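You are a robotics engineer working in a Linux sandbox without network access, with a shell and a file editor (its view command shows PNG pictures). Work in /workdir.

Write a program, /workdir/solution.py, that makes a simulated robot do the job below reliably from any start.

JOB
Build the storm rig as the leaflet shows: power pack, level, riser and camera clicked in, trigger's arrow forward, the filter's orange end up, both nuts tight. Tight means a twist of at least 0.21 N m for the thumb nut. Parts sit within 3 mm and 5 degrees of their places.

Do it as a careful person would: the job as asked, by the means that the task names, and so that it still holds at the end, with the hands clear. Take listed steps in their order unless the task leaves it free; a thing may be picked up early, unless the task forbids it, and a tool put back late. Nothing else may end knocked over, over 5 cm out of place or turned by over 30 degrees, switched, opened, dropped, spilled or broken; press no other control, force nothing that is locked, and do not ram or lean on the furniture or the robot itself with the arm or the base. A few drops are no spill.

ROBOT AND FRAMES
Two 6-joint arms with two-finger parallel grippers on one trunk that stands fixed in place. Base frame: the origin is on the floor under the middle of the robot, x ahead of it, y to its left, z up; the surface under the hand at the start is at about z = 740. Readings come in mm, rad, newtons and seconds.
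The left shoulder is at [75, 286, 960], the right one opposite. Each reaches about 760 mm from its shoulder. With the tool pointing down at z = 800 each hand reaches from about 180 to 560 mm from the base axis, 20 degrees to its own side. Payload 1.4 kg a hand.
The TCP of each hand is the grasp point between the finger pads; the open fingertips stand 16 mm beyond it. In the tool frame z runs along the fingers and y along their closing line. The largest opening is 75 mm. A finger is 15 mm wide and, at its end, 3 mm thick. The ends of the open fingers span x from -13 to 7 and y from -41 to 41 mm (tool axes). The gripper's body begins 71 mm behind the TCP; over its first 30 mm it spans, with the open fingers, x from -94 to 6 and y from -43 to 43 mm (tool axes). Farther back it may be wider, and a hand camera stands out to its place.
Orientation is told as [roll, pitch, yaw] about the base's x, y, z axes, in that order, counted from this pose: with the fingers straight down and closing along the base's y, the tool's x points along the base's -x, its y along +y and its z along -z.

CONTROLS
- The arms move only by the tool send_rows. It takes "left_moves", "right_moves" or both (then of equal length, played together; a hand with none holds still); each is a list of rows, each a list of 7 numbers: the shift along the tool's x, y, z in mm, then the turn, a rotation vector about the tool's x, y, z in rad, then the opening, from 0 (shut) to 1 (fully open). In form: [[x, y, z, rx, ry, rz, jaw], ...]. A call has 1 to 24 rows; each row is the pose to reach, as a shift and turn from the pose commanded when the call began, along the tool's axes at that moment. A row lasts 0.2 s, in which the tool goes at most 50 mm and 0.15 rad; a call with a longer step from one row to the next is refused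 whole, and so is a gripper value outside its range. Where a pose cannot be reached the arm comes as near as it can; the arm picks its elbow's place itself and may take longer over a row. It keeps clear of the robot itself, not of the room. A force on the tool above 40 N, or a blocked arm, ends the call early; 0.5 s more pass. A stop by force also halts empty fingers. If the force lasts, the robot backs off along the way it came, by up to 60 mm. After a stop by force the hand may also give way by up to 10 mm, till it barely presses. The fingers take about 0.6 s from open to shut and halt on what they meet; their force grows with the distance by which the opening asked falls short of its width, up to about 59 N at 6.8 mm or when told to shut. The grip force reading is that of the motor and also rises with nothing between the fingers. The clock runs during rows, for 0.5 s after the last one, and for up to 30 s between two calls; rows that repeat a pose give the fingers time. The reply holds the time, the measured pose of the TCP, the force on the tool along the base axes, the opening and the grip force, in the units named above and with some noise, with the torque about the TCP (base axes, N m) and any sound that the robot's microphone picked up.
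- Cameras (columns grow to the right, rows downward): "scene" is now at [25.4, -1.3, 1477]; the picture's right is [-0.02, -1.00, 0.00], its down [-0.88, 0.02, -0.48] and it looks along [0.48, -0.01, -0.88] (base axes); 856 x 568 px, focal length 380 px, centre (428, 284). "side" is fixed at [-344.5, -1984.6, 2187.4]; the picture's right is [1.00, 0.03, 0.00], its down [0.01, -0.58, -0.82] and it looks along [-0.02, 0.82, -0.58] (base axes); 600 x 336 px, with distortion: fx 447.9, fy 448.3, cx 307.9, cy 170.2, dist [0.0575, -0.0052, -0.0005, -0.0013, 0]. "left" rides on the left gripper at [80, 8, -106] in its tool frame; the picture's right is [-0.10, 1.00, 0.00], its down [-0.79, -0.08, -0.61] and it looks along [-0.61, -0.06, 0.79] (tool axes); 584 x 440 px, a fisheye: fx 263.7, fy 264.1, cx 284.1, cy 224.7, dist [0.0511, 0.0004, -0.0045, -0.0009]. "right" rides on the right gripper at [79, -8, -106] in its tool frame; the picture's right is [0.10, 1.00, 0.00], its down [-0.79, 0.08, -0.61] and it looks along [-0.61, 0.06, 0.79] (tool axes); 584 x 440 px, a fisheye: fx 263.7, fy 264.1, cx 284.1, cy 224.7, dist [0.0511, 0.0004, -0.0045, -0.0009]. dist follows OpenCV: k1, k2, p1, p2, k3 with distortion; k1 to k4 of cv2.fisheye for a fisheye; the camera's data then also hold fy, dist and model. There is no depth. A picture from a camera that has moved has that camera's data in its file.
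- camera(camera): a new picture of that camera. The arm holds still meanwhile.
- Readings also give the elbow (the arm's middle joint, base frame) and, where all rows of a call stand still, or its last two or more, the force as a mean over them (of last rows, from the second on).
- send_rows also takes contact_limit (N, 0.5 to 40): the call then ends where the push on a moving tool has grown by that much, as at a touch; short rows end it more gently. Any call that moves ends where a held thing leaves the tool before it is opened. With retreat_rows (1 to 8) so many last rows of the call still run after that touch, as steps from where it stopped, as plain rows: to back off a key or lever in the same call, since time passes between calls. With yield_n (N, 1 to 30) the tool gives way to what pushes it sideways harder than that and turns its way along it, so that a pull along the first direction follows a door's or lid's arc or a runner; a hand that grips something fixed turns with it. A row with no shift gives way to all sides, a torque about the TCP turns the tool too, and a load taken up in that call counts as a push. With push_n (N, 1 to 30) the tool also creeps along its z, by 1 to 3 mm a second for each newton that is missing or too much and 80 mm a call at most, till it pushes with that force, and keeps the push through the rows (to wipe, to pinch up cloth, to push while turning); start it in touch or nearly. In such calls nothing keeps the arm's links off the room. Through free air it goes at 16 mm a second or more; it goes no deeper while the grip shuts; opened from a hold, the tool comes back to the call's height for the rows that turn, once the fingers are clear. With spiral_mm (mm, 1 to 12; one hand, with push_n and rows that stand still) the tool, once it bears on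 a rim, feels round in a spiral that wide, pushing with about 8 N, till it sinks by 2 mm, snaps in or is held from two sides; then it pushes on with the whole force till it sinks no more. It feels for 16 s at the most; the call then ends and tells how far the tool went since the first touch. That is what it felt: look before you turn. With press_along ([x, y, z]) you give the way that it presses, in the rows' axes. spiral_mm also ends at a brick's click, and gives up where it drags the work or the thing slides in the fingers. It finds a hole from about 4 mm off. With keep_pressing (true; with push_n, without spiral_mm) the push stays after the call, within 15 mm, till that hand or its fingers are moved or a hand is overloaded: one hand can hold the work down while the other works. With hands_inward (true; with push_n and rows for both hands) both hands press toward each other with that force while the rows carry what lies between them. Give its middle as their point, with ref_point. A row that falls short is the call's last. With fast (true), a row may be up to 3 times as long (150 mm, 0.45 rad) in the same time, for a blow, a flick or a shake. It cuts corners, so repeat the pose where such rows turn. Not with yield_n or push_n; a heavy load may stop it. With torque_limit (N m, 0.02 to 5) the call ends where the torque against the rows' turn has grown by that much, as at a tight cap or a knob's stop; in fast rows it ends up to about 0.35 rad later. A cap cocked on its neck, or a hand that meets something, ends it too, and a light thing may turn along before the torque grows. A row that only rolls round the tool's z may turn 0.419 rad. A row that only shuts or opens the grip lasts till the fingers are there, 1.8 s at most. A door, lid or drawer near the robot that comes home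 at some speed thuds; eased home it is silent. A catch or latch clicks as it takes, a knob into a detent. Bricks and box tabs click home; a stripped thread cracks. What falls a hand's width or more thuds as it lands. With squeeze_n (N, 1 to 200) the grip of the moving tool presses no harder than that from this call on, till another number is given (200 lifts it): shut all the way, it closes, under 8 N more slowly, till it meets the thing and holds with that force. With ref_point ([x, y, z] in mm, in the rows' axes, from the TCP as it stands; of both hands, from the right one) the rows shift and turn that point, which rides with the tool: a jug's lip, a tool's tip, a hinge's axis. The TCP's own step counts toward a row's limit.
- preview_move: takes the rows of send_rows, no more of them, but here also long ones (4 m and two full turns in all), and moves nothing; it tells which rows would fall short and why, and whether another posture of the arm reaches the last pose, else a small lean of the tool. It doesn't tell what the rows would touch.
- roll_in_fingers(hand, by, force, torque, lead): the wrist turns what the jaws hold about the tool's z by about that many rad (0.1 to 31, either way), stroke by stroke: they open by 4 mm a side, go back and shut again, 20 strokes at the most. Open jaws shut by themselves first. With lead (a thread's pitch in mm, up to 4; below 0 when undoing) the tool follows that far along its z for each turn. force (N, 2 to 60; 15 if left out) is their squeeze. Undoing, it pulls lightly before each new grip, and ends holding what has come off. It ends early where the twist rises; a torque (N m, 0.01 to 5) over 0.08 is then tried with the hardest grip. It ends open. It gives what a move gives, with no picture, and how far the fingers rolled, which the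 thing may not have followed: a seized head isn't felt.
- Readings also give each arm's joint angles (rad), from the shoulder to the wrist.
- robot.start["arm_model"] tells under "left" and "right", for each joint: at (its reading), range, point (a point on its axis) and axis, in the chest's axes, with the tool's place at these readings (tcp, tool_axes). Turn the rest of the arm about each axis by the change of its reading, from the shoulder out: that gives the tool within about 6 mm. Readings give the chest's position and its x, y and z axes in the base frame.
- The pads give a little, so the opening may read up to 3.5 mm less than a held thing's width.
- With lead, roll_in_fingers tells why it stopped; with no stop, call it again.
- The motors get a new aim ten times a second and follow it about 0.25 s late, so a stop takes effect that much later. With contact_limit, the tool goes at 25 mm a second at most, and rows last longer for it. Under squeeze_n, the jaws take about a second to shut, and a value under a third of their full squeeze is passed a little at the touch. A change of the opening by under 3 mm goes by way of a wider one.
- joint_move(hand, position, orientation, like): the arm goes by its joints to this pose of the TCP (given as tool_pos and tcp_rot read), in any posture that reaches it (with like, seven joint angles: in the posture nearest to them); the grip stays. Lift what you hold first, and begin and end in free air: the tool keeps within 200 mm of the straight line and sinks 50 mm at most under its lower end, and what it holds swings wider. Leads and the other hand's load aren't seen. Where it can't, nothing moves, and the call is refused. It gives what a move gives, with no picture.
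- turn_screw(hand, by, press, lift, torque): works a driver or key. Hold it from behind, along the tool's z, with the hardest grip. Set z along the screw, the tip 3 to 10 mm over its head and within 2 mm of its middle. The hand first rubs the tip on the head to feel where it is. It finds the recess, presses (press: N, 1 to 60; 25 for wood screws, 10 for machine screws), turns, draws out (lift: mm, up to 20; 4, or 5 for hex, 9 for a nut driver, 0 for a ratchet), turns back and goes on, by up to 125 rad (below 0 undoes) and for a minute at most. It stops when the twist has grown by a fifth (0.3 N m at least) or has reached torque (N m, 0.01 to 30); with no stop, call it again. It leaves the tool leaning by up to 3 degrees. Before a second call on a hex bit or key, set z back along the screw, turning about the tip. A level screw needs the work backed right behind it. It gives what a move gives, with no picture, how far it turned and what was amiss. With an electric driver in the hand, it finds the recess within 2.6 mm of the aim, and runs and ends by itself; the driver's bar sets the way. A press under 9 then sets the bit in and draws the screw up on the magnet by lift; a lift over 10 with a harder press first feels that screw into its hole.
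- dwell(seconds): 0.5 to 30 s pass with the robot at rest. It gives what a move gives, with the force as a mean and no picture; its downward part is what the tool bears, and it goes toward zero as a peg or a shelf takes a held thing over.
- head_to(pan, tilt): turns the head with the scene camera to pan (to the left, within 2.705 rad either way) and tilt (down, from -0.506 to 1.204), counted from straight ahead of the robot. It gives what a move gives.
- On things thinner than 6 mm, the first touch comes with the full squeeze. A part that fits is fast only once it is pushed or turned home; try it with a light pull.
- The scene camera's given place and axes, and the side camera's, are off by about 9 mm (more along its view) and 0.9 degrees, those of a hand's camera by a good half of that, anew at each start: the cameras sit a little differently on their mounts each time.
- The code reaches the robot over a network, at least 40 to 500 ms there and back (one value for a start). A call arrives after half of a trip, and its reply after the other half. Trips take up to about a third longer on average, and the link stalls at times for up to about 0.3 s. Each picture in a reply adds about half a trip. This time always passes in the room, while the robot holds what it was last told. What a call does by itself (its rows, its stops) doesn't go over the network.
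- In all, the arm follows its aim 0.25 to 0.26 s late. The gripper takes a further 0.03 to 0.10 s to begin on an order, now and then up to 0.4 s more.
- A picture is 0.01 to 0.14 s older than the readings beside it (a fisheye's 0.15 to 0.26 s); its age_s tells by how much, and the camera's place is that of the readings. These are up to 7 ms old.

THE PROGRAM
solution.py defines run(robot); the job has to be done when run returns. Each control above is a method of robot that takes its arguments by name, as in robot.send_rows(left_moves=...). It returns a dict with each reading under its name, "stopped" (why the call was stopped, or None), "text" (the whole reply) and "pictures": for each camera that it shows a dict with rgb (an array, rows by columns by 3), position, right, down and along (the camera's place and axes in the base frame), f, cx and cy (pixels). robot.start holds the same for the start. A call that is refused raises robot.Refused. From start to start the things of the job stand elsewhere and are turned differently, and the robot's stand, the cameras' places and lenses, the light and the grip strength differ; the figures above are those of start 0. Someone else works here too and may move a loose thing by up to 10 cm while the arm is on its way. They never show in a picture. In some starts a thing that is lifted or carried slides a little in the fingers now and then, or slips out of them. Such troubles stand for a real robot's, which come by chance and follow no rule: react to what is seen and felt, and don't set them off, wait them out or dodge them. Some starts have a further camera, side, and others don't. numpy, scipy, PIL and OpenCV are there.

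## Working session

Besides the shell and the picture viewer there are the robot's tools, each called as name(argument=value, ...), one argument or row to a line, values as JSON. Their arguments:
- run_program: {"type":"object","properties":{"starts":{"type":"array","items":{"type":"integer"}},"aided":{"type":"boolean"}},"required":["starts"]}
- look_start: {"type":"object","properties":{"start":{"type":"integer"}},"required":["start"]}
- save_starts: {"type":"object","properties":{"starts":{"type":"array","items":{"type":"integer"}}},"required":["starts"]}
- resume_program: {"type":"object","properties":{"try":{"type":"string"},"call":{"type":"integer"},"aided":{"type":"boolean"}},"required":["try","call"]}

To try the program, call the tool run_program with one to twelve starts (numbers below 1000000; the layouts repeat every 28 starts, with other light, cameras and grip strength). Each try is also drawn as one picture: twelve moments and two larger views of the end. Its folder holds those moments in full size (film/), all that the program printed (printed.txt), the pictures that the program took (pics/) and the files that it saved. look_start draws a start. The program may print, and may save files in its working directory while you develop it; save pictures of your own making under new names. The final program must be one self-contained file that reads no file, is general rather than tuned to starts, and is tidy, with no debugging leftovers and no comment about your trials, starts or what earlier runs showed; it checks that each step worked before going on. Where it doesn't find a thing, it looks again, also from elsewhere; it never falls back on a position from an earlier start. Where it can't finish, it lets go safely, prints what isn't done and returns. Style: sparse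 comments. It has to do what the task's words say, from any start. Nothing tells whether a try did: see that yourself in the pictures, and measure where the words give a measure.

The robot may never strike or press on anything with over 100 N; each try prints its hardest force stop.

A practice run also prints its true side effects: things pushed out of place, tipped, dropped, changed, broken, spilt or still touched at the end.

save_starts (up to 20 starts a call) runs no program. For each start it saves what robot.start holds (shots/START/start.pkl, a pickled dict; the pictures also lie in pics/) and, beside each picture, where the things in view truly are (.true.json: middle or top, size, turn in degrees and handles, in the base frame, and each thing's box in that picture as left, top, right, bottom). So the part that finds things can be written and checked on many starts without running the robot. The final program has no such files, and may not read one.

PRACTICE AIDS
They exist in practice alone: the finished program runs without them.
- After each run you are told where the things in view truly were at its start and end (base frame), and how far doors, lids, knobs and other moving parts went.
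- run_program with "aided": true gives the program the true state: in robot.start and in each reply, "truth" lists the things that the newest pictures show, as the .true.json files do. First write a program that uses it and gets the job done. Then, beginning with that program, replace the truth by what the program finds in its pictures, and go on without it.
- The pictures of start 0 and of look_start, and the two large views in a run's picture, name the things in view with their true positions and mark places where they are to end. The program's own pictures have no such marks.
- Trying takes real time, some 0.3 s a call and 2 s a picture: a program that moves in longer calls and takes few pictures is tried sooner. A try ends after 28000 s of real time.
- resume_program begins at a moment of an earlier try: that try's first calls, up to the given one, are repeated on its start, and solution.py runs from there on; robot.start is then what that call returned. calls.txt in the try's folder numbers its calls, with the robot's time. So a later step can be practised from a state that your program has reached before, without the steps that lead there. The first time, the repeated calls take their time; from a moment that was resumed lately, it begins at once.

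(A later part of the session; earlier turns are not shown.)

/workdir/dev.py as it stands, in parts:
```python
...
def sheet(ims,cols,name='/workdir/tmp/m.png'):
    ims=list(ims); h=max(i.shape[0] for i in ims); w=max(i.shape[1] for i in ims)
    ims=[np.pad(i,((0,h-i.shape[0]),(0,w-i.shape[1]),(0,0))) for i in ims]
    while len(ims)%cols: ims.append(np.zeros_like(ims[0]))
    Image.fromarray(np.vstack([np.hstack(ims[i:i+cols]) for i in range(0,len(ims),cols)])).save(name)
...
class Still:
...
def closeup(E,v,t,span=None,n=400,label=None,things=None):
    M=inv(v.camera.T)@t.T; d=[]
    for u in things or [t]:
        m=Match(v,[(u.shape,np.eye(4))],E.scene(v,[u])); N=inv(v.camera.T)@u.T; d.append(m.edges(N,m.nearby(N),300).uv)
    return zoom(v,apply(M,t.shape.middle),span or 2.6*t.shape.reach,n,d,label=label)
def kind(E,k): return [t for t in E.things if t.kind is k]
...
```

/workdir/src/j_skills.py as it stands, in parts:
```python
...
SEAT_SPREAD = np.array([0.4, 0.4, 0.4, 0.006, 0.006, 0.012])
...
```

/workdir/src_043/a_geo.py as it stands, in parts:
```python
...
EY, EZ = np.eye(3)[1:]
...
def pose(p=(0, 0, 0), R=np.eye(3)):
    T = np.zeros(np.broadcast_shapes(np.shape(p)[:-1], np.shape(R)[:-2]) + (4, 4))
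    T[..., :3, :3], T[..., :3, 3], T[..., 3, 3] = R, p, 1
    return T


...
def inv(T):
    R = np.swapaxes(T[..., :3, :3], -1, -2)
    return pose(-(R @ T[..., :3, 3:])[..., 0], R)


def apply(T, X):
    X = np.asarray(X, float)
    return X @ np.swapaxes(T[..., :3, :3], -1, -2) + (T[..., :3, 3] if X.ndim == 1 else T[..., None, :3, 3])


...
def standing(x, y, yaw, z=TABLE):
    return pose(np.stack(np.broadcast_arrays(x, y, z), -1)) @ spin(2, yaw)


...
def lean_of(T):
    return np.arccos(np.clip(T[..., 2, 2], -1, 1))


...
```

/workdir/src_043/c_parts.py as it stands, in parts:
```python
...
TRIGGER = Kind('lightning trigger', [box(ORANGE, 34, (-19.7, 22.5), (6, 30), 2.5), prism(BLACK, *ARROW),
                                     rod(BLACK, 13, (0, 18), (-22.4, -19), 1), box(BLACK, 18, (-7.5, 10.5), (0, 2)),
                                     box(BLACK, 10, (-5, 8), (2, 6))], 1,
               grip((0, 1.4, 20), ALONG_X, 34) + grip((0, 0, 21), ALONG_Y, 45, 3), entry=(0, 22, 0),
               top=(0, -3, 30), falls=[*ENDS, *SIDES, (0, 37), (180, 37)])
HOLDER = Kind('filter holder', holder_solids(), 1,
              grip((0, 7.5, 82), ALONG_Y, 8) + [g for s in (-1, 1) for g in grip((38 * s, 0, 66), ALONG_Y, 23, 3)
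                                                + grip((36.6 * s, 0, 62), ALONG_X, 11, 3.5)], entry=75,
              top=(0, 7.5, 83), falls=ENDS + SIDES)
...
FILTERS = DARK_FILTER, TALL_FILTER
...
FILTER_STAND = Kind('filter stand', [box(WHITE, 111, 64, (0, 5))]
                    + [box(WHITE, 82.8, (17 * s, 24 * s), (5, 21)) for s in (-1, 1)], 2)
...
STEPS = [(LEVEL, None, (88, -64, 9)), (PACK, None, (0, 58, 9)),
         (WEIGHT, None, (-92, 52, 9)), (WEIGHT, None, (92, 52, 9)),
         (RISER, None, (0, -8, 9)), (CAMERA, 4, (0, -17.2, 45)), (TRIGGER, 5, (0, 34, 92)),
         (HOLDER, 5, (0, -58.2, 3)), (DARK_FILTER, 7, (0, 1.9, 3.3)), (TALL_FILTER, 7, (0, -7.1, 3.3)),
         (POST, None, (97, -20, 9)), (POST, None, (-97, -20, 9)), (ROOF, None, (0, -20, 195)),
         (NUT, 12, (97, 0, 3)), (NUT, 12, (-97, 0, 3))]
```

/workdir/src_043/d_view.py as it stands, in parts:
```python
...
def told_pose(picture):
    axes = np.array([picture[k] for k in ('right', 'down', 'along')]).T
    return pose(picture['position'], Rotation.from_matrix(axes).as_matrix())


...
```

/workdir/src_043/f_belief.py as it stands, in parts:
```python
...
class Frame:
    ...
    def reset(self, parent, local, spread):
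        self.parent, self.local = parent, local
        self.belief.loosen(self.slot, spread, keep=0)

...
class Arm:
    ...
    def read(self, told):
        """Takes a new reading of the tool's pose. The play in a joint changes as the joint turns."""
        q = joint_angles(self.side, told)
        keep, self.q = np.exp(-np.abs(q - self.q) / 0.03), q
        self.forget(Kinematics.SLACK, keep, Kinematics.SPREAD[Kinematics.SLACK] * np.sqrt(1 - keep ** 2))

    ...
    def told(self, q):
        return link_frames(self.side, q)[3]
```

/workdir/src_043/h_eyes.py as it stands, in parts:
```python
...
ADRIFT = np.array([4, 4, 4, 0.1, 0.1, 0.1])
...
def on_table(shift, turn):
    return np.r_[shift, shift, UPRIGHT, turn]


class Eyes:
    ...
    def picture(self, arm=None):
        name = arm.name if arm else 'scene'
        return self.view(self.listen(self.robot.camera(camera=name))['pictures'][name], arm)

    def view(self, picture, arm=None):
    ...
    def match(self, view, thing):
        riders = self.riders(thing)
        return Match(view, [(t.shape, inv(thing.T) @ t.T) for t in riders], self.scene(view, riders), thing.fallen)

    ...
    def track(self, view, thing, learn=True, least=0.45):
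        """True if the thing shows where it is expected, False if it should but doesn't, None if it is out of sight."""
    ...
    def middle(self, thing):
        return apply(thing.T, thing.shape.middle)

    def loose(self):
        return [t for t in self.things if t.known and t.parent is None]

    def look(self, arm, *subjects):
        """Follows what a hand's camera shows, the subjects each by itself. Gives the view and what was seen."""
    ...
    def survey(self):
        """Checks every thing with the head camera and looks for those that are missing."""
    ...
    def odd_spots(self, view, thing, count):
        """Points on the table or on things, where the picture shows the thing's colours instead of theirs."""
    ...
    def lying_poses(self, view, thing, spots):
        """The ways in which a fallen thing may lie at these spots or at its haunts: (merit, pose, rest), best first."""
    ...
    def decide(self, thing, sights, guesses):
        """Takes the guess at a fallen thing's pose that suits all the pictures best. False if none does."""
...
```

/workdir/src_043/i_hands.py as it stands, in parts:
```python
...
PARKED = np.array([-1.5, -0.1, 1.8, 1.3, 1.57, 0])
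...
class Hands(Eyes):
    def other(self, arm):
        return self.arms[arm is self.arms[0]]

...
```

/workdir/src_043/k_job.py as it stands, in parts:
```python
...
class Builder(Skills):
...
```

View /workdir/tmp/m.png

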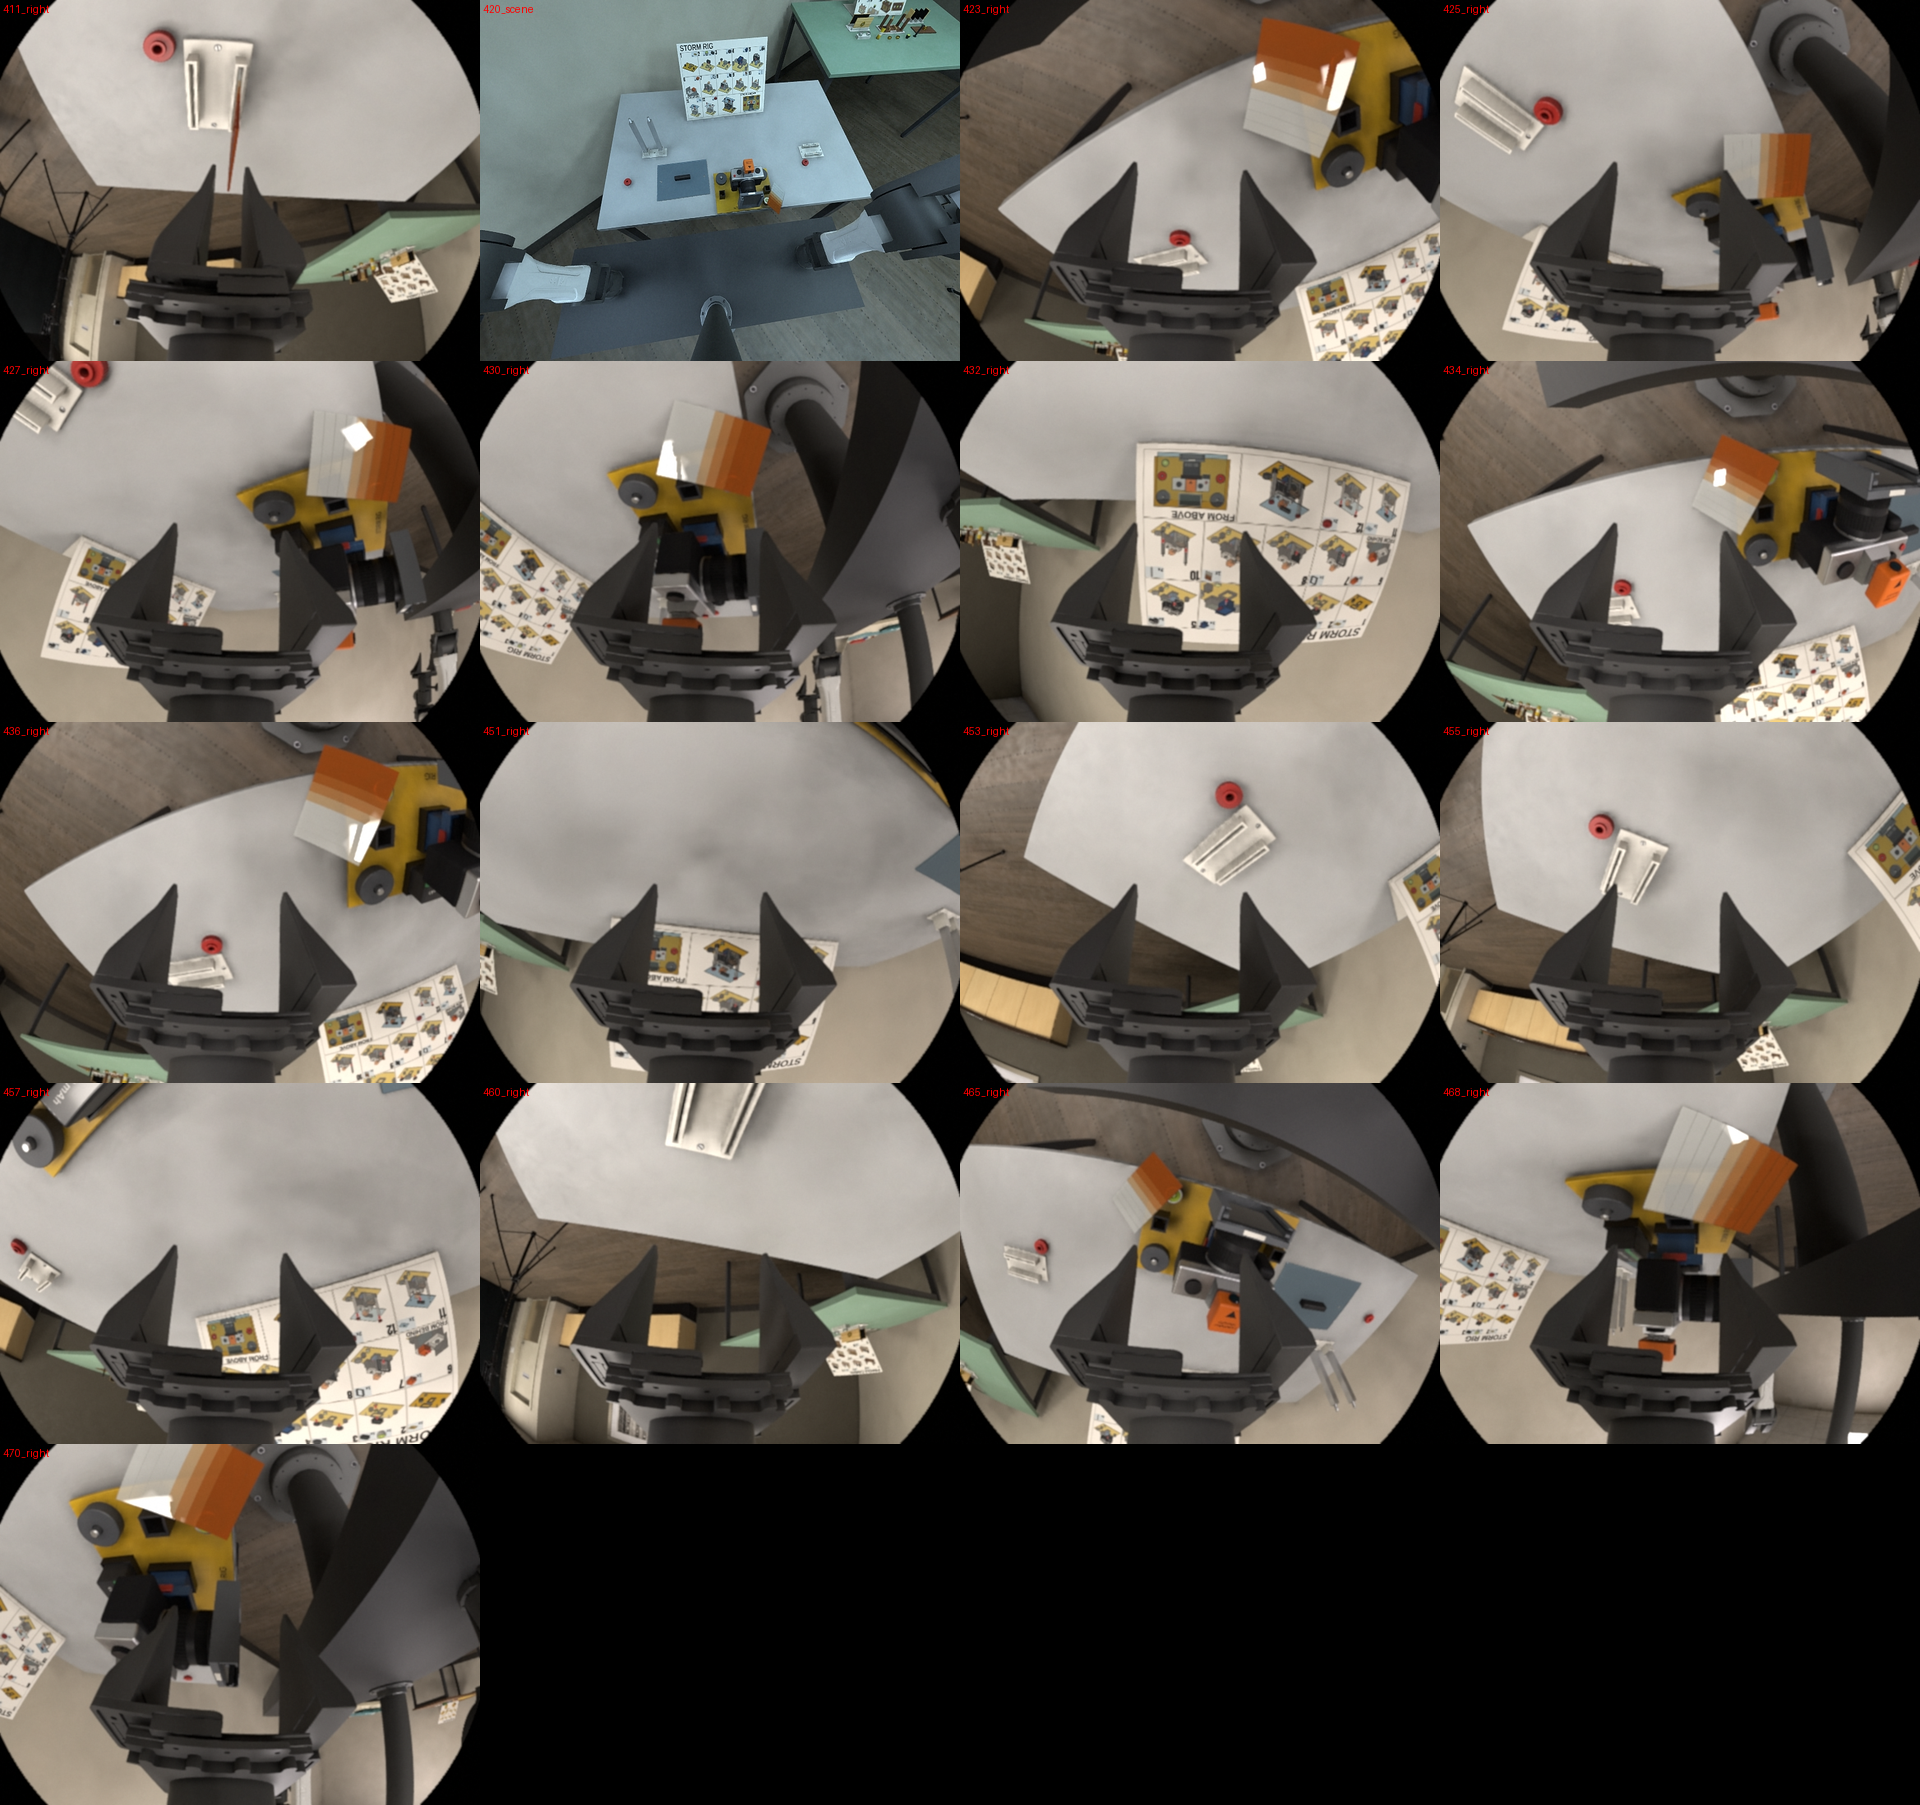

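```bash
cd /workdir && cat src/d_view.py
```

```text
# ---------------------------------------------------------------- pictures

FAINT, PALE = 0.2, 0.7


def told_pose(picture):
    axes = np.array([picture[k] for k in ('right', 'down', 'along')]).T
    return pose(picture['position'], Rotation.from_matrix(axes).as_matrix())


def tone(rgb):
    """Colours in units of how much a surface's look may vary."""
    t = np.log(np.maximum(rgb, 0) + 0.2) @ np.float32([[0.9, 5, 0], [0.9, -5, -5], [0.9, 0, 5]])
    t[..., 1:] /= np.sqrt(1 + norm(t[..., 1:]) / 1.5)[..., None]
    return t.astype(np.float32)


def likeness(a, b):
    return np.exp(-0.5 * ((a - b) ** 2).sum(-1))


class View:
    """One picture, with its colours scaled so that the table is a neutral 1."""

    def __init__(self, picture, camera):
        self.camera = camera
        self.f = np.array([picture['f'], picture.get('fy', picture['f'])])
        self.c = np.array([picture['cx'], picture['cy']])
        self.fisheye = np.array(picture['dist']) if picture.get('model') == 'fisheye' else None
        self.raw = np.asarray(picture['rgb'], np.float32)
        self.size = np.array(self.raw.shape[1::-1])
        self.blocked = np.zeros(self.raw.shape[:2], np.uint8)
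        self.rgb = self.tones = None

    def balance(self, spots, white):
        """Divides by the table's colour at `spots`, which mostly show it. `white` serves if they are too few."""
        light = 1.0
        if len(spots) > 40:
            logs = np.log(self.sample(spots, cv2.blur(self.raw, (3, 3))) + 1)
            feature = np.c_[logs.mean(1) * 0.25, logs[:, 0] - logs[:, 1], logs[:, 2] - logs[:, 1]]
            crowd = (norm(feature[:, None] - feature) < 0.04).sum(1) * np.exp(2 * logs.min(1))
            like = norm(feature - feature[crowd.argmax()]) < 0.06
            white = np.exp(np.median(logs[like], 0))

            def terms(uv):
                x, y = ((uv - self.c) / 300).T
                return np.stack([1 + 0 * x, x, y, x * x, x * y, y * y], 1)
            A, b = terms(spots[like]), (logs[like] - np.log(white)).mean(1)
            w = np.ones(len(b))
            for _ in range(4):
                k = np.linalg.solve(A.T @ (A * w[:, None]) + np.eye(6), A.T @ (w * b))
                w = 1 / (1 + ((b - A @ k) / 0.03) ** 2)
            coarse = terms(grid(*(np.linspace(0, n, 16) for n in self.size))) @ k
            coarse = np.clip(coarse, (A @ k).min(), (A @ k).max()).reshape(16, 16).T
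            light = cv2.resize(np.exp(coarse), tuple(self.size))[..., None]
        self.rgb = (self.raw / white / light).astype(np.float32)
        self.tones = tone(cv2.GaussianBlur(self.rgb, (0, 0), 0.6))
        return white

    def block(self, X, radii):
        X = apply(inv(self.camera.T), X)
        for uv, x, r in zip(self.project(X), X, radii):
            if x[2] > r:
                cv2.circle(self.blocked, tuple(uv.astype(int).tolist()), int(r * self.f[0] / x[2]) + 3, 1, -1)

    def project(self, X):
        if self.fisheye is None:
            return self.c + self.f * X[..., :2] / np.maximum(X[..., 2:], 1)
        r = np.hypot(X[..., 0], X[..., 1]) + 1e-9
        t = np.minimum(np.arctan2(r, X[..., 2]), 1.5)
        return self.c + self.f * X[..., :2] * (t * np.polyval([*self.fisheye[::-1], 1], t * t) / r)[..., None]

    def rays(self, uv):
        m = (np.asarray(uv, float) - self.c) / self.f
        if self.fisheye is None:
            return unit(np.concatenate([m, np.ones_like(m[..., :1])], -1))
        r = t = norm(m)[..., None] + 1e-9
        for _ in range(5):
            t = r / np.polyval([*self.fisheye[::-1], 1], t * t)
        return np.concatenate([m / r * np.sin(t), np.cos(t)], -1)

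    def pixel(self, X):
        return self.project(apply(inv(self.camera.T), X))

    def sample(self, uv, image):
        flat = np.asarray(uv, np.float32).reshape(-1, 2)
        if not len(flat):
            return np.zeros(np.shape(uv)[:-1] + image.shape[2:])
        spots = np.resize(flat, (-(-len(flat) // 512), 512, 2))
        out = cv2.remap(image, spots, None, cv2.INTER_LINEAR, borderMode=cv2.BORDER_REPLICATE)
        return out.reshape(-1, *image.shape[2:])[:len(flat)].reshape(np.shape(uv)[:-1] + image.shape[2:])

    def shows(self, uv, margin=3):
        inside = ((uv > margin) & (uv < self.size - 1 - margin)).all(-1)
        if self.fisheye is not None:
            inside &= norm(uv - self.c) < 296 - margin
        return inside & (self.sample(uv, self.blocked) == 0)


def first_hits(scene, dirs, shrink=0.0, up=EZ):
    """Casts rays from the camera into a list of (shape, pose in the camera's frame)."""
    best, owner = np.full(len(dirs), np.inf), np.full(len(dirs), -1)
    colour, normal = np.tile([0.92, 0.92, 0.92, 1], (len(dirs), 1)), np.zeros((len(dirs), 3))
    for i, (shape, M) in enumerate(scene):
        t, which, n = shape.cast(-M[:3, 3] @ M[:3, :3], dirs @ M[:3, :3], shrink)
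        m = t < best
        best[m], owner[m], colour[m], normal[m] = t[m], i, shape.colours[which[m]], n[m] @ M[:3, :3].T
    shade = colour[:, 3] + (1 - colour[:, 3]) * np.maximum(normal @ up, 0)
    return best, owner, colour[:, :3] * shade[:, None], normal


def thinned(index, most):
    return index[np.unique(np.linspace(0, len(index) - 1, min(most, len(index))).astype(int))]


class Match:
    """Compares parts, a list of (shape, pose in the subject's frame), with a picture.

    M stands for the subject's pose in the camera's frame; `others` may hide it.
    A `stray` subject may lie anywhere: its whole outline has to show, and bright metal may mirror anything.
    """

    def __init__(self, view, parts, others, stray=False):
        self.view, self.parts, self.others, self.stray, self.up = view, parts, others, stray, view.camera.T[2, :3]
        self.skin = np.vstack([apply(L, shape.skin) for shape, L in parts])
        self.middle = (self.skin.min(0) + self.skin.max(0)) / 2
        self.reach = norm(self.skin - self.middle).max()

    def glossy(self, colours):
        return self.stray & (colours.min(-1) > 0.65)

    def alike(self, uv, colours):
        off = self.view.sample(uv, self.view.tones) - tone(colours)
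        off[..., 0] -= self.glossy(colours) * np.clip(off[..., 0], 0, 1.5)
        return likeness(off, 0)

    def size(self, M):
        return self.view.f[0] * self.reach / max(norm(apply(M, self.middle)), self.reach)

    def nearby(self, M, extra=0.0):
        def cone(X, reach):
            return unit(X), np.arcsin(reach / norm(X)) if reach < norm(X) else PI
        axis, width = cone(apply(M, self.middle), self.reach)
        cones = [cone(apply(N, shape.middle), shape.reach) for shape, N in self.others]
        return [other for other, (a, w) in zip(self.others, cones) if np.arccos(min(a @ axis, 1)) < width + w + extra]

    def edges(self, M, others, most):
        """The edge points that the picture should show, with the colours to either side."""
        view, own = self.view, [(shape, M @ L) for shape, L in self.parts]
        rows = []
        for (shape, L), (_, N) in zip(self.parts, own):
            P, T, fillet, keep = shape.outline(inv(N)[:3, 3])
            rows.append(np.c_[apply(L, P), T @ L[:3, :3].T, fillet][keep])
        rows = np.vstack(rows)
        P, fillet, X = rows[:, :3], rows[:, 6], apply(M, rows[:, :3])
        uv = view.project(X)
        along = view.project(X + rows[:, 3:6] @ M[:3, :3].T) - uv
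        index = thinned(np.flatnonzero(view.shows(uv) & (X[:, 2] > 5) & (norm(along) > 0.12)), 3 * most)
        scene = own + others
        depth = first_hits(scene, unit(X[index]), 0.3)[0]
        index = thinned(index[depth > norm(X[index]) - 0.5 - 1.5 * fillet[index]], most)
        uv, normal = uv[index], unit(along[index]) @ [[0, 1], [-1, 0]]
        aside = normal * (1.2 + 0.45 * fillet[index] * view.f[0] / norm(X[index]))[:, None]
        sides = first_hits(scene, view.rays(np.vstack([uv - aside, uv + aside])), up=self.up)
        (t0, t1), (o0, o1), (c0, c1), (n0, n1) = (np.split(x, 2) for x in sides)
        strong = norm(c1 - c0) > 0.2
        crease = ((n0 * n1).sum(1) < 0.8) | (o0 != o1) | (np.abs(np.minimum(t0, 1e4) - np.minimum(t1, 1e4)) > 8)
        in0, in1 = ((o >= 0) & (o < len(own)) for o in (o0, o1))
        real, outward = (strong | crease) & (in0 | in1), normal * (1.0 * in0 - in1)[:, None]
        trust = np.where((in0 != in1) & self.glossy(np.where(in0[:, None], c0, c1)), PALE, np.where(strong, 1, FAINT))
        return Edges(view, *(values[real] for values in (P[index], uv, normal, outward, c1 - c0, trust)))

    def face(self, M, others, most):
        """Pixels that the parts should cover, their colours, and which of them nothing else hides."""
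        view, own = self.view, [(shape, M @ L) for shape, L in self.parts]
        uv = np.clip(view.project(apply(M, self.skin)), -100, view.size + 100)
        lo, hi = uv.min(0) - 1, uv.max(0) + 1
        step = max(1.0, np.sqrt(np.prod(hi - lo) / (3 * most)))
        uv = grid(*(np.arange(a + step / 2, b, step) for a, b in zip(lo, hi)))
        depth, owner, colour, _ = first_hits(own, view.rays(uv), up=self.up)
        index = thinned(np.flatnonzero(owner >= 0), most)
        free = view.shows(uv[index]) & (first_hits(others, view.rays(uv[index]))[0] > depth[index])
        return uv[index], colour[index], free

    def colours(self, M):
        """The share of the parts that is in sight, and how well its colours agree. The hand may shade them."""
        uv, colours, free = self.face(M, self.nearby(M), 400)
        if free.sum() < 5:
            return 0.0, 0.0
        shades = (1, 0.75, 0.5) if norm(apply(M, self.middle)) < 180 else (1,)
        return free.mean(), max(self.alike(uv[free], shade * colours[free]).mean() for shade in shades)

    def favour(self, M, N=None):
        """From -1 to 1: how the picture sides with M against N, or against no subject at all."""
        others = self.nearby(M)
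        uv = np.vstack([uv[free] for uv, _, free in (self.face(P, others, 1500) for P in (M, N) if P is not None)])
        scenes = [[(shape, P @ L) for shape, L in self.parts if P is not None] + others for P in (M, N)]
        due = [tone(first_hits(scene, self.view.rays(uv), up=self.up)[2]) for scene in scenes]
        shown, apart = self.view.sample(uv, self.view.tones), norm(due[0] - due[1])
        votes = (norm(shown - due[1]) - norm(shown - due[0])) / np.maximum(apart, 1)
        return votes[apart > 1.5].sum() / ((apart > 1.5).sum() + 15)

    def pixel_rates(self, M):
        moved = self.view.project(apply(M @ twist(np.vstack([np.zeros(6), 1e-4 * np.eye(6)])), self.middle))
        return moved[0], (moved[1:] - moved[0]).T / 1e-4

    def search(self, M, spread, turns):
        """Shifts and turns the parts' look across the picture. Gives (score, pose) for each turn."""
        view, size = self.view, self.size(M)
        centre, J = self.pixel_rates(M)
        C = J @ spread @ J.T + np.eye(2)
        span = np.minimum(3 * np.sqrt(np.diag(C)), 110)
        step = max(np.clip(size / 22, 1, 3.5), np.sqrt(span.prod() / 350))
        shifts = grid(*(np.arange(-(s // step), s // step + 1) * step for s in span))
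        far = ((shifts @ np.linalg.inv(C)) * shifts).sum(1)
        shifts, far = shifts[far < 9.5][:, None], far[far < 9.5]
        soft = cv2.GaussianBlur(view.rgb, (0, 0), 0.5 * step)
        hiders = self.hiders(M, centre, span + 1.3 * size)
        found = []
        for turn in turns:
            N = M @ pose(self.middle) @ spin(2, turn) @ pose(-self.middle)
            edges, (uv, colours, _) = self.edges(N, [], 110), self.face(N, [], 90)
            if len(edges.uv) < 6 or len(uv) < 4:
                continue
            at, across = edges.uv + shifts, (0.7 + 0.8 * step) * edges.normal
            response = np.minimum(edges.response(view.sample(at + across, soft) - view.sample(at - across, soft)), 1)
            alike = self.alike(uv + shifts, colours)
            score = 1 - 0.012 * far
            for value, where, weight in ((response, at, edges.trust), (alike, uv + shifts, np.ones(len(uv)))):
                score = score * ((value + (0.4 - value) * view.sample(where, hiders)) @ weight) / weight.sum()
            found.append((score.max(), self.steer(N, spread, centre + shifts[score.argmax(), 0])))
        return found

    def hiders(self, M, centre, span):
        """1 at the pixels about `centre` where something lies before the parts."""
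        view = self.view
        mask = np.ones(view.blocked.shape, np.float32)
        lo, hi = np.maximum(centre - span, 1).astype(int), np.minimum(centre + span, view.size - 1).astype(int)
        if (hi > lo + 1).all():
            counts = np.minimum(hi - lo, 70)
            uv = grid(*(np.linspace(a, b, n) for a, b, n in zip(lo, hi - 1, counts)))
            depth = first_hits(self.nearby(M, span.max() / view.f[0]), view.rays(uv))[0]
            hidden = (depth < norm(apply(M, self.middle)) + 0.3 * self.reach) | ~view.shows(uv, 1)
            mask[lo[1]:hi[1], lo[0]:hi[0]] = cv2.resize(np.float32(hidden.reshape(counts).T), tuple(hi - lo))
        return mask

    def steer(self, M, spread, target):
        for _ in range(3):
            centre, J = self.pixel_rates(M)
            M = M @ twist(spread @ J.T @ np.linalg.solve(J @ spread @ J.T + 0.1 * np.eye(2), target - centre))
        return M

    def refine(self, M, prior, spread, reaches):
        """Fits the pose to the picture's edges. Gives it, the share of the edges found, and what they tell (6x6)."""
        stiff, others = np.linalg.inv(spread), self.nearby(M, 0.05)
        for reach in reaches:
            edges = self.edges(M, others, 450)
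            if len(edges.uv) < 10:
                return M, 0.0, np.zeros((6, 6))
            offset, quality = edges.offsets(reach)
            length = edges.trust.sum() * min(1.0, 6 * self.size(M) / len(offset))
            weight = quality * edges.trust * min(length, 60) / edges.trust.sum() / 0.45 ** 2
            for width in np.linspace(reach, max(0.3 * reach, 0.6), 4):
                J, moved = edges.rates(M)
                miss = offset - moved
                w = weight / (1 + (miss / width) ** 2) ** 2
                info = J.T @ (J * w[:, None])
                M = M @ twist(np.linalg.solve(info + stiff, J.T @ (w * miss) + stiff @ untwist(inv(M) @ prior)))
        found, pale, weight = (quality > 0.3) & (np.abs(miss) < 1.2), edges.trust == PALE, edges.trust ** 2
        share = np.average(found, weights=weight)
        lopsided = self.stray * norm(((found - share) * weight) @ edges.outward) / weight.sum()
        if pale.mean() > 0.3:
            share = min(share, found[pale].mean() + 0.1)
        return M, share * (1 - 1.5 * lopsided), info


class Edges:
    def __init__(self, view, P, uv, normal, outward, change, trust):
        self.view, self.P, self.uv, self.normal = view, P, uv, normal
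        self.outward, self.change, self.trust = outward, change, trust

    def response(self, step):
        """How well the colour steps (..., edge, 3) match the expected ones; 1 is well."""
        signed = np.einsum('...ij,ij->...i', step, unit(self.change) / (0.1 + 0.3 * norm(self.change))[:, None])
        return np.where(self.trust == 1, np.maximum(signed, 0), norm(step) / 0.25)

    def offsets(self, reach):
        """Distance along each normal to the best matching step in the picture, and its quality."""
        s = np.arange(-reach - 1.5, reach + 1.6, 0.5)
        across, side = self.uv + s[:, None, None] * self.normal, self.normal @ [[0, 1], [-1, 0]]
        profile = sum(self.view.sample(across + k * side, self.view.rgb) for k in (-1, 0, 1)) / 3
        response = self.response(profile[4:] - profile[:-4])
        a, b, c, s = response[:-2], response[1:-1], response[2:], s[3:-3]
        merit = np.where((b >= a) & (b > c), np.minimum(b, 1.2) + 0.1 * b, 0) * np.exp(-(s[:, None] / reach) ** 2)
        k, n = merit.argmax(0), np.arange(len(side))
        a, b, c = a[k, n], b[k, n], c[k, n]
        offset = s[k] + 0.25 * np.clip((a - c) / np.minimum(a - 2 * b + c, -1e-6), -1, 1)
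        return offset, np.where(merit[k, n] > 0, np.clip((b - 0.2) / 0.6, 0, 1), 0)

    def rates(self, M):
        X = apply(M, self.P)
        uv = self.view.project(X)
        grad = ((self.view.project(X + 0.1 * M[:3, :3].T[:, None]) - uv) * self.normal).sum(-1).T * 10
        return np.hstack([grad, np.cross(self.P, grad)]), ((uv - self.uv) * self.normal).sum(1)
```

save_starts(
  starts=[205,206],
)

```text
shots/205: start.pkl, pics/000_scene.true.json, pics/000_right.true.json, pics/000_left.true.json, pics/000_side.true.json
shots/206: start.pkl, pics/000_scene.true.json, pics/000_right.true.json, pics/000_left.true.json, pics/000_side.true.json
```

```bash
cd /workdir && cat src/b_shape.py | sed -n 60,201p; sed -n 296,336p src/g_plan.py
```

```text
                P = solid['centre'] + (radius - r) * radial + (end - s * r) * axis
                yield P, np.cross(axis, radial), out * radial, s * axis, r
    s = np.arange(lo + 1 + solid['fillet'], hi - 1 - solid['fillet'], step)
    for side in (axis, -axis):
        yield solid['centre'] + s[:, None] * axis, side, np.zeros(3), np.zeros(3), solid['radius']


def block_of(solid):
    """A solid as an obstacle: its frame, half sizes, and the radius of its corners about that frame's z."""
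    if 'corners' in solid:
        lo, hi = solid['corners'].min(0), solid['corners'].max(0)
        return pose((lo + hi) / 2), (hi - lo) / 2, 0.0
    axes, r, (lo, hi) = np.roll(np.eye(3), -solid['axis'] - 1, 0).T, solid['radius'], solid['span']
    return pose(solid['centre'] + axes[:, 2] * (lo + hi) / 2, axes), np.array([r, r, (hi - lo) / 2]), r


class Shape:
    """A union of coloured prisms and rods, with sample points along its edges."""

    def __init__(self, solids, step=2.0):
        prisms = [s for s in solids if 'corners' in s]
        self.rods = [s for s in solids if 'radius' in s]
        self.solids = prisms + self.rods
        planes = [prism_planes(s['corners']) for s in prisms]
        self.normals = np.array([p[0] for p in planes]).reshape(-1, 6, 3)
        self.offsets = np.array([p[1] for p in planes]).reshape(-1, 6)
        self.colours = np.array([s['colour'] for s in self.solids], float)
        rows = []
        for s in self.solids:
            for P, *ways, fillet in (prism_edges if 'corners' in s else rod_edges)(s, step):
                rows.append(np.c_[P, np.hstack([np.broadcast_to(v, P.shape) for v in ways]), np.full(len(P), fillet)])
        self.edges = np.vstack(rows)
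        frames, self.halves, self.radii = (np.array(x) for x in zip(*map(block_of, self.solids)))
        self.to_blocks = inv(frames)
        self.skin = self.cover(frames)
        self.lo, self.hi = self.skin.min(0), self.skin.max(0)
        self.middle = (self.lo + self.hi) / 2
        self.reach = norm(self.hi - self.lo) / 2 + 1

    def cover(self, frames, step=13):
        points = []
        for T, half, r in zip(frames, self.halves, self.radii):
            P = grid(*(np.linspace(-h, h, int(2 * h / step) + 2 + (r > 0)) for h in half))
            P = P[(np.abs(P) > half - 1e-6).any(1)]
            if r:
                P[:, :2] *= r / np.maximum(norm(P[:, :2]), r)[:, None]
            points.append(apply(T, P))
        points = np.vstack(points)
        points = points[self.distance(points) > -0.6]
        return points[np.unique(np.round(points / 5), axis=0, return_index=True)[1]]

    def distance(self, X):
        """Signed distance from points (n, 3) to the solids' bounding blocks."""
        d = np.abs(apply(self.to_blocks, X)) - self.halves[:, None]
        r = self.radii[:, None]
        a, b = d[..., 0] + r, d[..., 1] + r
        flat = np.hypot(np.maximum(a, 0), np.maximum(b, 0)) + np.minimum(np.maximum(a, b), 0) - r
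        up = d[..., 2]
        return (np.hypot(np.maximum(flat, 0), np.maximum(up, 0)) + np.minimum(np.maximum(flat, up), 0)).min(0)

    def cast(self, eye, dirs, shrink=0.0):
        """Distance, solid and surface normal where each ray from `eye` first hits."""
        best, which, normal = np.full(len(dirs), np.inf), np.zeros(len(dirs), int), np.zeros((len(dirs), 3))
        to_middle = self.middle - eye
        near = to_middle @ to_middle - np.maximum(dirs @ to_middle, 0) ** 2 < self.reach ** 2
        near |= norm(to_middle) < self.reach
        if not near.any():
            return best, which, normal
        D = dirs[near]
        rows = np.arange(len(D))
        hits, normals = [], []
        if len(self.normals):
            rate = (D @ self.normals.reshape(-1, 3).T).reshape(len(D), -1, 6)
            t = (self.offsets - shrink - self.normals @ eye) / np.where(np.abs(rate) < 1e-9, 1e-9, rate)
            enter = np.where(rate <= -1e-9, t, -np.inf)
            first, last = enter.max(2), np.where(rate > -1e-9, t, np.inf).min(2)
            first = np.where((first < last) & (first > 0), first, np.inf)
            s = first.argmin(1)
            hits.append((first[rows, s], s))
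            normals.append(self.normals[s, enter[rows, s].argmax(1)])
        for i, s in enumerate(self.rods, len(self.normals)):
            t, n = self.cast_rod(s, eye, D, shrink)
            hits.append((t, np.full(len(D), i)))
            normals.append(n)
        hits = np.array(hits)
        k = hits[:, 0].argmin(0)
        best[near], which[near], normal[near] = hits[k, 0, rows], hits[k, 1, rows], np.array(normals)[k, rows]
        return best, which, normal

    @staticmethod
    def cast_rod(s, eye, D, shrink):
        k = s['axis']
        flat = 1 - np.eye(3)[k]
        o, d = (eye - s['centre']) * flat, D * flat
        a, b = (d * d).sum(1) + 1e-12, d @ o

        def wall(radius):
            root = np.sqrt(np.maximum(b * b - a * (o @ o - radius ** 2), 0))
            return (-b - root) / a, (-b + root) / a
        rate = np.where(np.abs(D[:, k]) < 1e-9, 1e-9, D[:, k])
        caps = (np.array([s['span'][0] + shrink, s['span'][1] - shrink])[:, None] - eye[k]) / rate
        t0, t1 = wall(s['radius'] - shrink)
        first, last = np.maximum(t0, caps.min(0)), np.minimum(t1, caps.max(0))
        side = np.where(t0 > caps.min(0), 1.0, 0.0)
        if s['bore']:
            h0, h1 = wall(s['bore'] + shrink)
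            inside = (first > h0) & (first < h1)
            first, side = np.where(inside, h1, first), np.where(inside, -1.0, side)
        normal = np.where(side[:, None] != 0, side[:, None] * unit(o + first[:, None] * d),
                          -np.sign(rate)[:, None] * np.eye(3)[k])
        return np.where((first < last) & (first > 0), first, np.inf), normal

    def outline(self, eye):
        """The edge points as seen from `eye`: place, tangent, rounding, and whether each can show."""
        E = self.edges
        P, T, n1, n2, r = E[:, :3], E[:, 3:6], E[:, 6:9], E[:, 9:12], E[:, 12]
        view = unit(eye - P)
        f1, f2 = (n1 * view).sum(1), (n2 * view).sum(1)
        across = unit(np.cross(T, view))
        across *= np.where(((n1 + n2) * across).sum(1) < 0, -1, 1)[:, None]
        contour = f1 * f2 <= 0
        keep = contour | ((f1 > 0) & (r < 1.2))
        P = P + r[:, None] * np.where(contour[:, None], across, unit(n1 + n2))
        return P, T, np.where(n1.any(1), r, 0), keep

    def lying(self, bearing, angle):
        """Its pose on level ground, over the origin, when the side at this bearing and angle from -z is down."""
        T, rims = spin(1, angle) @ spin(2, -bearing), self.edges[self.edges[:, 6:9].any(1)]
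        return pose(-np.r_[apply(T, self.middle)[:2], (apply(T, rims[:, :3])[:, 2] - rims[:, 12]).min()]) @ T


class Balls:
    """A union of balls (x, y, z, radius), as an obstacle."""

    def __init__(self, balls):
        self.X, self.r = balls[:, :3], balls[:, 3]
        self.lo, self.hi = (self.X - self.r[:, None]).min(0), (self.X + self.r[:, None]).max(0)

    def distance(self, X):
        return (cdist(X, self.X) - self.r).min(1)


    poses = standing(x, y, rng.uniform(-PI, PI, len(x)))
    X = apply(poses, footprint(kind.shape, rest))
    inside = np.minimum(X[..., :2] - table[0], table[1] - X[..., :2]).min((1, 2))
    room = np.minimum(flat_distances(layout, X).min(1), np.minimum(inside, X[..., 0].min(1) - 190) + 5)
    keep = np.flatnonzero(room > 15)[:count]
    return poses[keep] @ rest, room[keep]


def stopover(kind, first, second, layout, later, table, rng, rest=np.eye(4)):
    """A spot that one of the `first` ways can serve, and one of the `second` can take from with `later` in place."""
    def fitting(found, least):
        rooms = headroom(kind, [grip for _, grip in found], [rest])[0]
        return sorted((key for key, room in zip(found, rooms) if room > least), key=found.get)[:14]
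    layouts, sides = (padded(layout, 2), padded({**layout, **later}, 2)), (fitting(first, 0), fitting(second, 2))
    spots, room = free_spots(kind, rest, layouts[1], table, rng) if all(sides) else ((), ())
    if not len(spots):
        return None, None
    bounds = [reach_costs(kind, keys, spots, lift_offsets(kind) @ rest[:3, :3]) + [found[key] for key in keys]
              for found, keys in zip((first, second), sides)]
    extra = 2 * np.clip(1 - room / 60, 0, 1)
    bound = bounds[0].min(1) + bounds[1].min(1) + extra
    best = np.inf, None, None
    for i in np.argsort(bound)[:40]:
        if bound[i] >= best[0] - 0.5:
            break
        put, take = (best_way(found, {key: pick_costs(*key, kind, raised(spots[i], spare), things).min()
                                      for key in (keys[j] for j in np.argsort(b[i])[:4])})
                     for found, keys, b, things, spare in zip((first, second), sides, bounds, layouts, (2, 0)))
        if put.cost + take.cost + extra[i] < best[0]:
            best = put.cost + take.cost + extra[i], put._replace(cost=put.cost + take.cost), spots[i]
    return best[1:]


def hand_gap(give, take):
    """How far two hands stay apart while one closes in on a part and the other then leaves it."""
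    def between(staying, moving):
        near, far = Balls(hand_balls(staying.width)), hand_balls(open_for(moving))
        X = apply(inv(staying.T) @ backed(moving.T, np.array([0, 10, 25, BACK_OFF])), far[:, :3])
        return (near.distance(X.reshape(-1, 3)).reshape(4, -1) - far[:, 3]).min()
    return min(between(give, take), between(take, give))
```

```bash
cd /workdir && cat > tmp/rp.py <<'EOF'
exec(open('dev.py').read())
def load(run,n):
    f=glob.glob(f'runs/{run}/pics/{n:03d}_*.png')[0]; p=json.load(open(f[:-4]+'.json')); p['rgb']=np.array(Image.open(f).convert('RGB')); return f[:-4].split('_')[-1],p
def begin(start,plate,upto,others=()):
    E=Builder(Still(pickle.load(open(f'shots/{start}/start.pkl','rb'))))
    for a in E.arms: a.read(a.told(PARKED))
    E.survey.__func__ if 0 else None
    for t in E.things: t.known=False
    E.plate.reset(None,standing(*plate[:2],np.radians(plate[2])),on_table(1,.01)); E.plate.known=E.plate.examined=True
    for s in range(upto):
        k,u,at=STEPS[s]; t=next(t for t in E.things if t.kind is k and not t.known)
        t.reset(E.plate if u is None else E.fitted[u],pose(at),SEAT_SPREAD); t.known=True; E.fitted[s]=t
    for k,x,y,yaw in others:
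        t=next(t for t in E.things if t.kind is k and not t.known)
        t.reset(None,standing(x,y,np.radians(yaw))@pose(-k.shape.middle*(1,1,0)),on_table(1.5,.02)); t.known=t.examined=True; t.front=2
    E.placed=E.plate.T
    return E
def at(E,run,n,opening=75,look=True):
    c,p=load(run,n); arm={a.name:a for a in E.arms}.get(c)
    E.picture=lambda a=None:E.view(p,arm)
    if arm is None:
        for a in E.arms: a.read(a.told(PARKED))
        v=E.picture()
        for t in E.loose(): E.track(v,t)
        return v
    arm.read(told_pose(p)@inv(arm.mount)); arm.opening=opening
    E.other(arm).read(E.other(arm).told(PARKED))
    return E.look(arm)[0] if look else E.picture()
def gs(g,part): return [(round(float(m),2),apply(T,part.shape.middle).round().tolist(),round(float(np.degrees(lean_of(T))))) for m,T,_ in g[:4]]
class Log:
    start=None
    def note(s,*a):
        if a[0] in('decide',): print(*a)
EOF
cat > tmp/q.py <<'EOF'
exec(open('tmp/rp.py').read())
R='043_start205'
E=begin(205,(352,-25,-87),6,[(FILTER_STAND,434.5,-430,-90),(HOLDER,395,-249,-62)]); E.robot=Log()
E.table=np.array([[150.,-560],[800,500]])
for t in E.things:
    if t.kind in FILTERS: t.known=True
for n in (311,314,317,319,321,350,353,355,314,317,319): v=at(E,R,n)
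p=kind(E,TRIGGER)[0]; p.fallen=True
def test(ns,start):
    sights=[];G=[]; p.known=False
    p.reset(None,pose(start),np.zeros(6))
    for n in ns:
        v=at(E,R,n); sp=E.odd_spots(v,p,4) if not G else [E.middle(p)-p.shape.reach/3*EZ]
        g=E.lying_poses(v,p,sp); print(n,gs(g,p)); G+=g[:3]
        if len(G)==3: p.reset(None,g[0][1],3*ADRIFT)
        sights.append((E.match(v,p),inv(v.camera.T)))
    E.decide(p,sights,G); print(E.middle(p),np.degrees(lean_of(p.T))); return v
v=test((350,353,355),(250,-350,750))
ims=[closeup(E,v,p,n=300)]
p.fallen=True
v=test((314,317,319),(330,-300,750)); ims.append(closeup(E,v,p,n=300))
for n in (350,353,358,360,367,376,385,324,330,419):
    c,q=load(R,n); im=q['rgb']; 
    r=im.astype(float); m=(r[...,0]>150)&(r[...,0]>1.8*r[...,1])&(r[...,1]>1.4*r[...,2]); m=cv2.morphologyEx(np.uint8(m),cv2.MORPH_CLOSE,np.ones((15,15))); k,l,st,ce=cv2.connectedComponentsWithStats(m); i=1+st[1:,4].argmax(); x,y=ce[i].astype(int)
    ims.append(cv2.resize(im[max(y-50,0):y+50,max(x-50,0):x+50],(300,300),interpolation=cv2.INTER_CUBIC))
sheet(ims,6)
EOF
time python tmp/q.py
```

```text
350 [(0.66, [255.0, -328.0, 747.0], 24), (0.57, [252.0, -329.0, 746.0], 3), (0.56, [252.0, -326.0, 749.0], 46), (0.52, [255.0, -327.0, 750.0], 179)]
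353 [(0.61, [252.0, -330.0, 745.0], 1), (0.57, [252.0, -326.0, 750.0], 29), (0.53, [251.0, -325.0, 755.0], 31), (0.46, [252.0, -330.0, 751.0], 179)]
355 [(0.65, [253.0, -327.0, 746.0], 1), (0.62, [254.0, -329.0, 745.0], 16), (0.48, [253.0, -327.0, 752.0], 179), (0.47, [252.0, -327.0, 745.0], 48)]
decide lightning trigger [(np.float64(0.36), 12), (np.float64(0.32), 37), (np.float64(0.37), 2), (np.float64(0.52), 0), (np.float64(0.13), 50), (np.float64(0.3), 37), (np.float64(0.36), 2), (np.float64(0.51), 0), (np.float64(0.38), 1), (np.float64(0.3), 37), (np.float64(0.09), 50), (np.float64(0.28), 37), (np.float64(0.38), 1), (np.float64(0.54), 0), (np.float64(0.34), 12), (np.float64(0.32), 37), (np.float64(0.35), 179), (np.float64(0.42), 180)]
[ 252.61 -327.09  755.05] 0.0
314 [(0.76, [333.0, -305.0, 754.0], 37), (0.48, [333.0, -307.0, 753.0], 36), (0.44, [335.0, -307.0, 759.0], 168), (0.41, [332.0, -310.0, 761.0], 3)]
317 [(0.45, [333.0, -310.0, 757.0], 37), (0.39, [335.0, -309.0, 755.0], 37), (0.26, [345.0, -319.0, 744.0], 5), (0.26, [332.0, -309.0, 754.0], 92)]
319 [(0.6, [335.0, -306.0, 755.0], 37), (0.47, [334.0, -309.0, 755.0], 37), (0.28, [327.0, -308.0, 762.0], 90), (0.27, [319.0, -308.0, 763.0], 87)]
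decide lightning trigger [(np.float64(0.52), 37), (np.float64(0.57), 37), (np.float64(0.4), 37), (np.float64(0.46), 37), (np.float64(0.2), 165), (np.float64(0.16), 180), (np.float64(0.39), 37), (np.float64(0.46), 37), (np.float64(0.52), 37), (np.float64(0.57), 37), (np.float64(-0.11), 5), (np.float64(0.04), 0), (np.float64(0.52), 37), (np.float64(0.57), 37), (np.float64(0.4), 37), (np.float64(0.46), 37), (np.float64(0.15), 90), (np.float64(0.16), 90)]
[ 334.56 -306.13  757.44] 37.0Traceback (most recent call last):
  File "/workdir/tmp/q.py", line 24, in <module>
    r=im.astype(float); m=(r[...,0]>150)&(r[...,0]>1.8*r[...,1])&(r[...,1]>1.4*r[...,2]); m=cv2.morphologyEx(np.uint8(m),cv2.MORPH_CLOSE,np.ones((15,15))); k,l,st,ce=cv2.connectedComponentsWithStats(m); i=1+st[1:,4].argmax(); x,y=ce[i].astype(int)
                                                                                                                                                                                                               ~~~~~~~~~~~~~~~^^
ValueError: attempt to get argmax of an empty sequence

real	1m29.970s
user	1m29.612s
sys	0m0.156s
```

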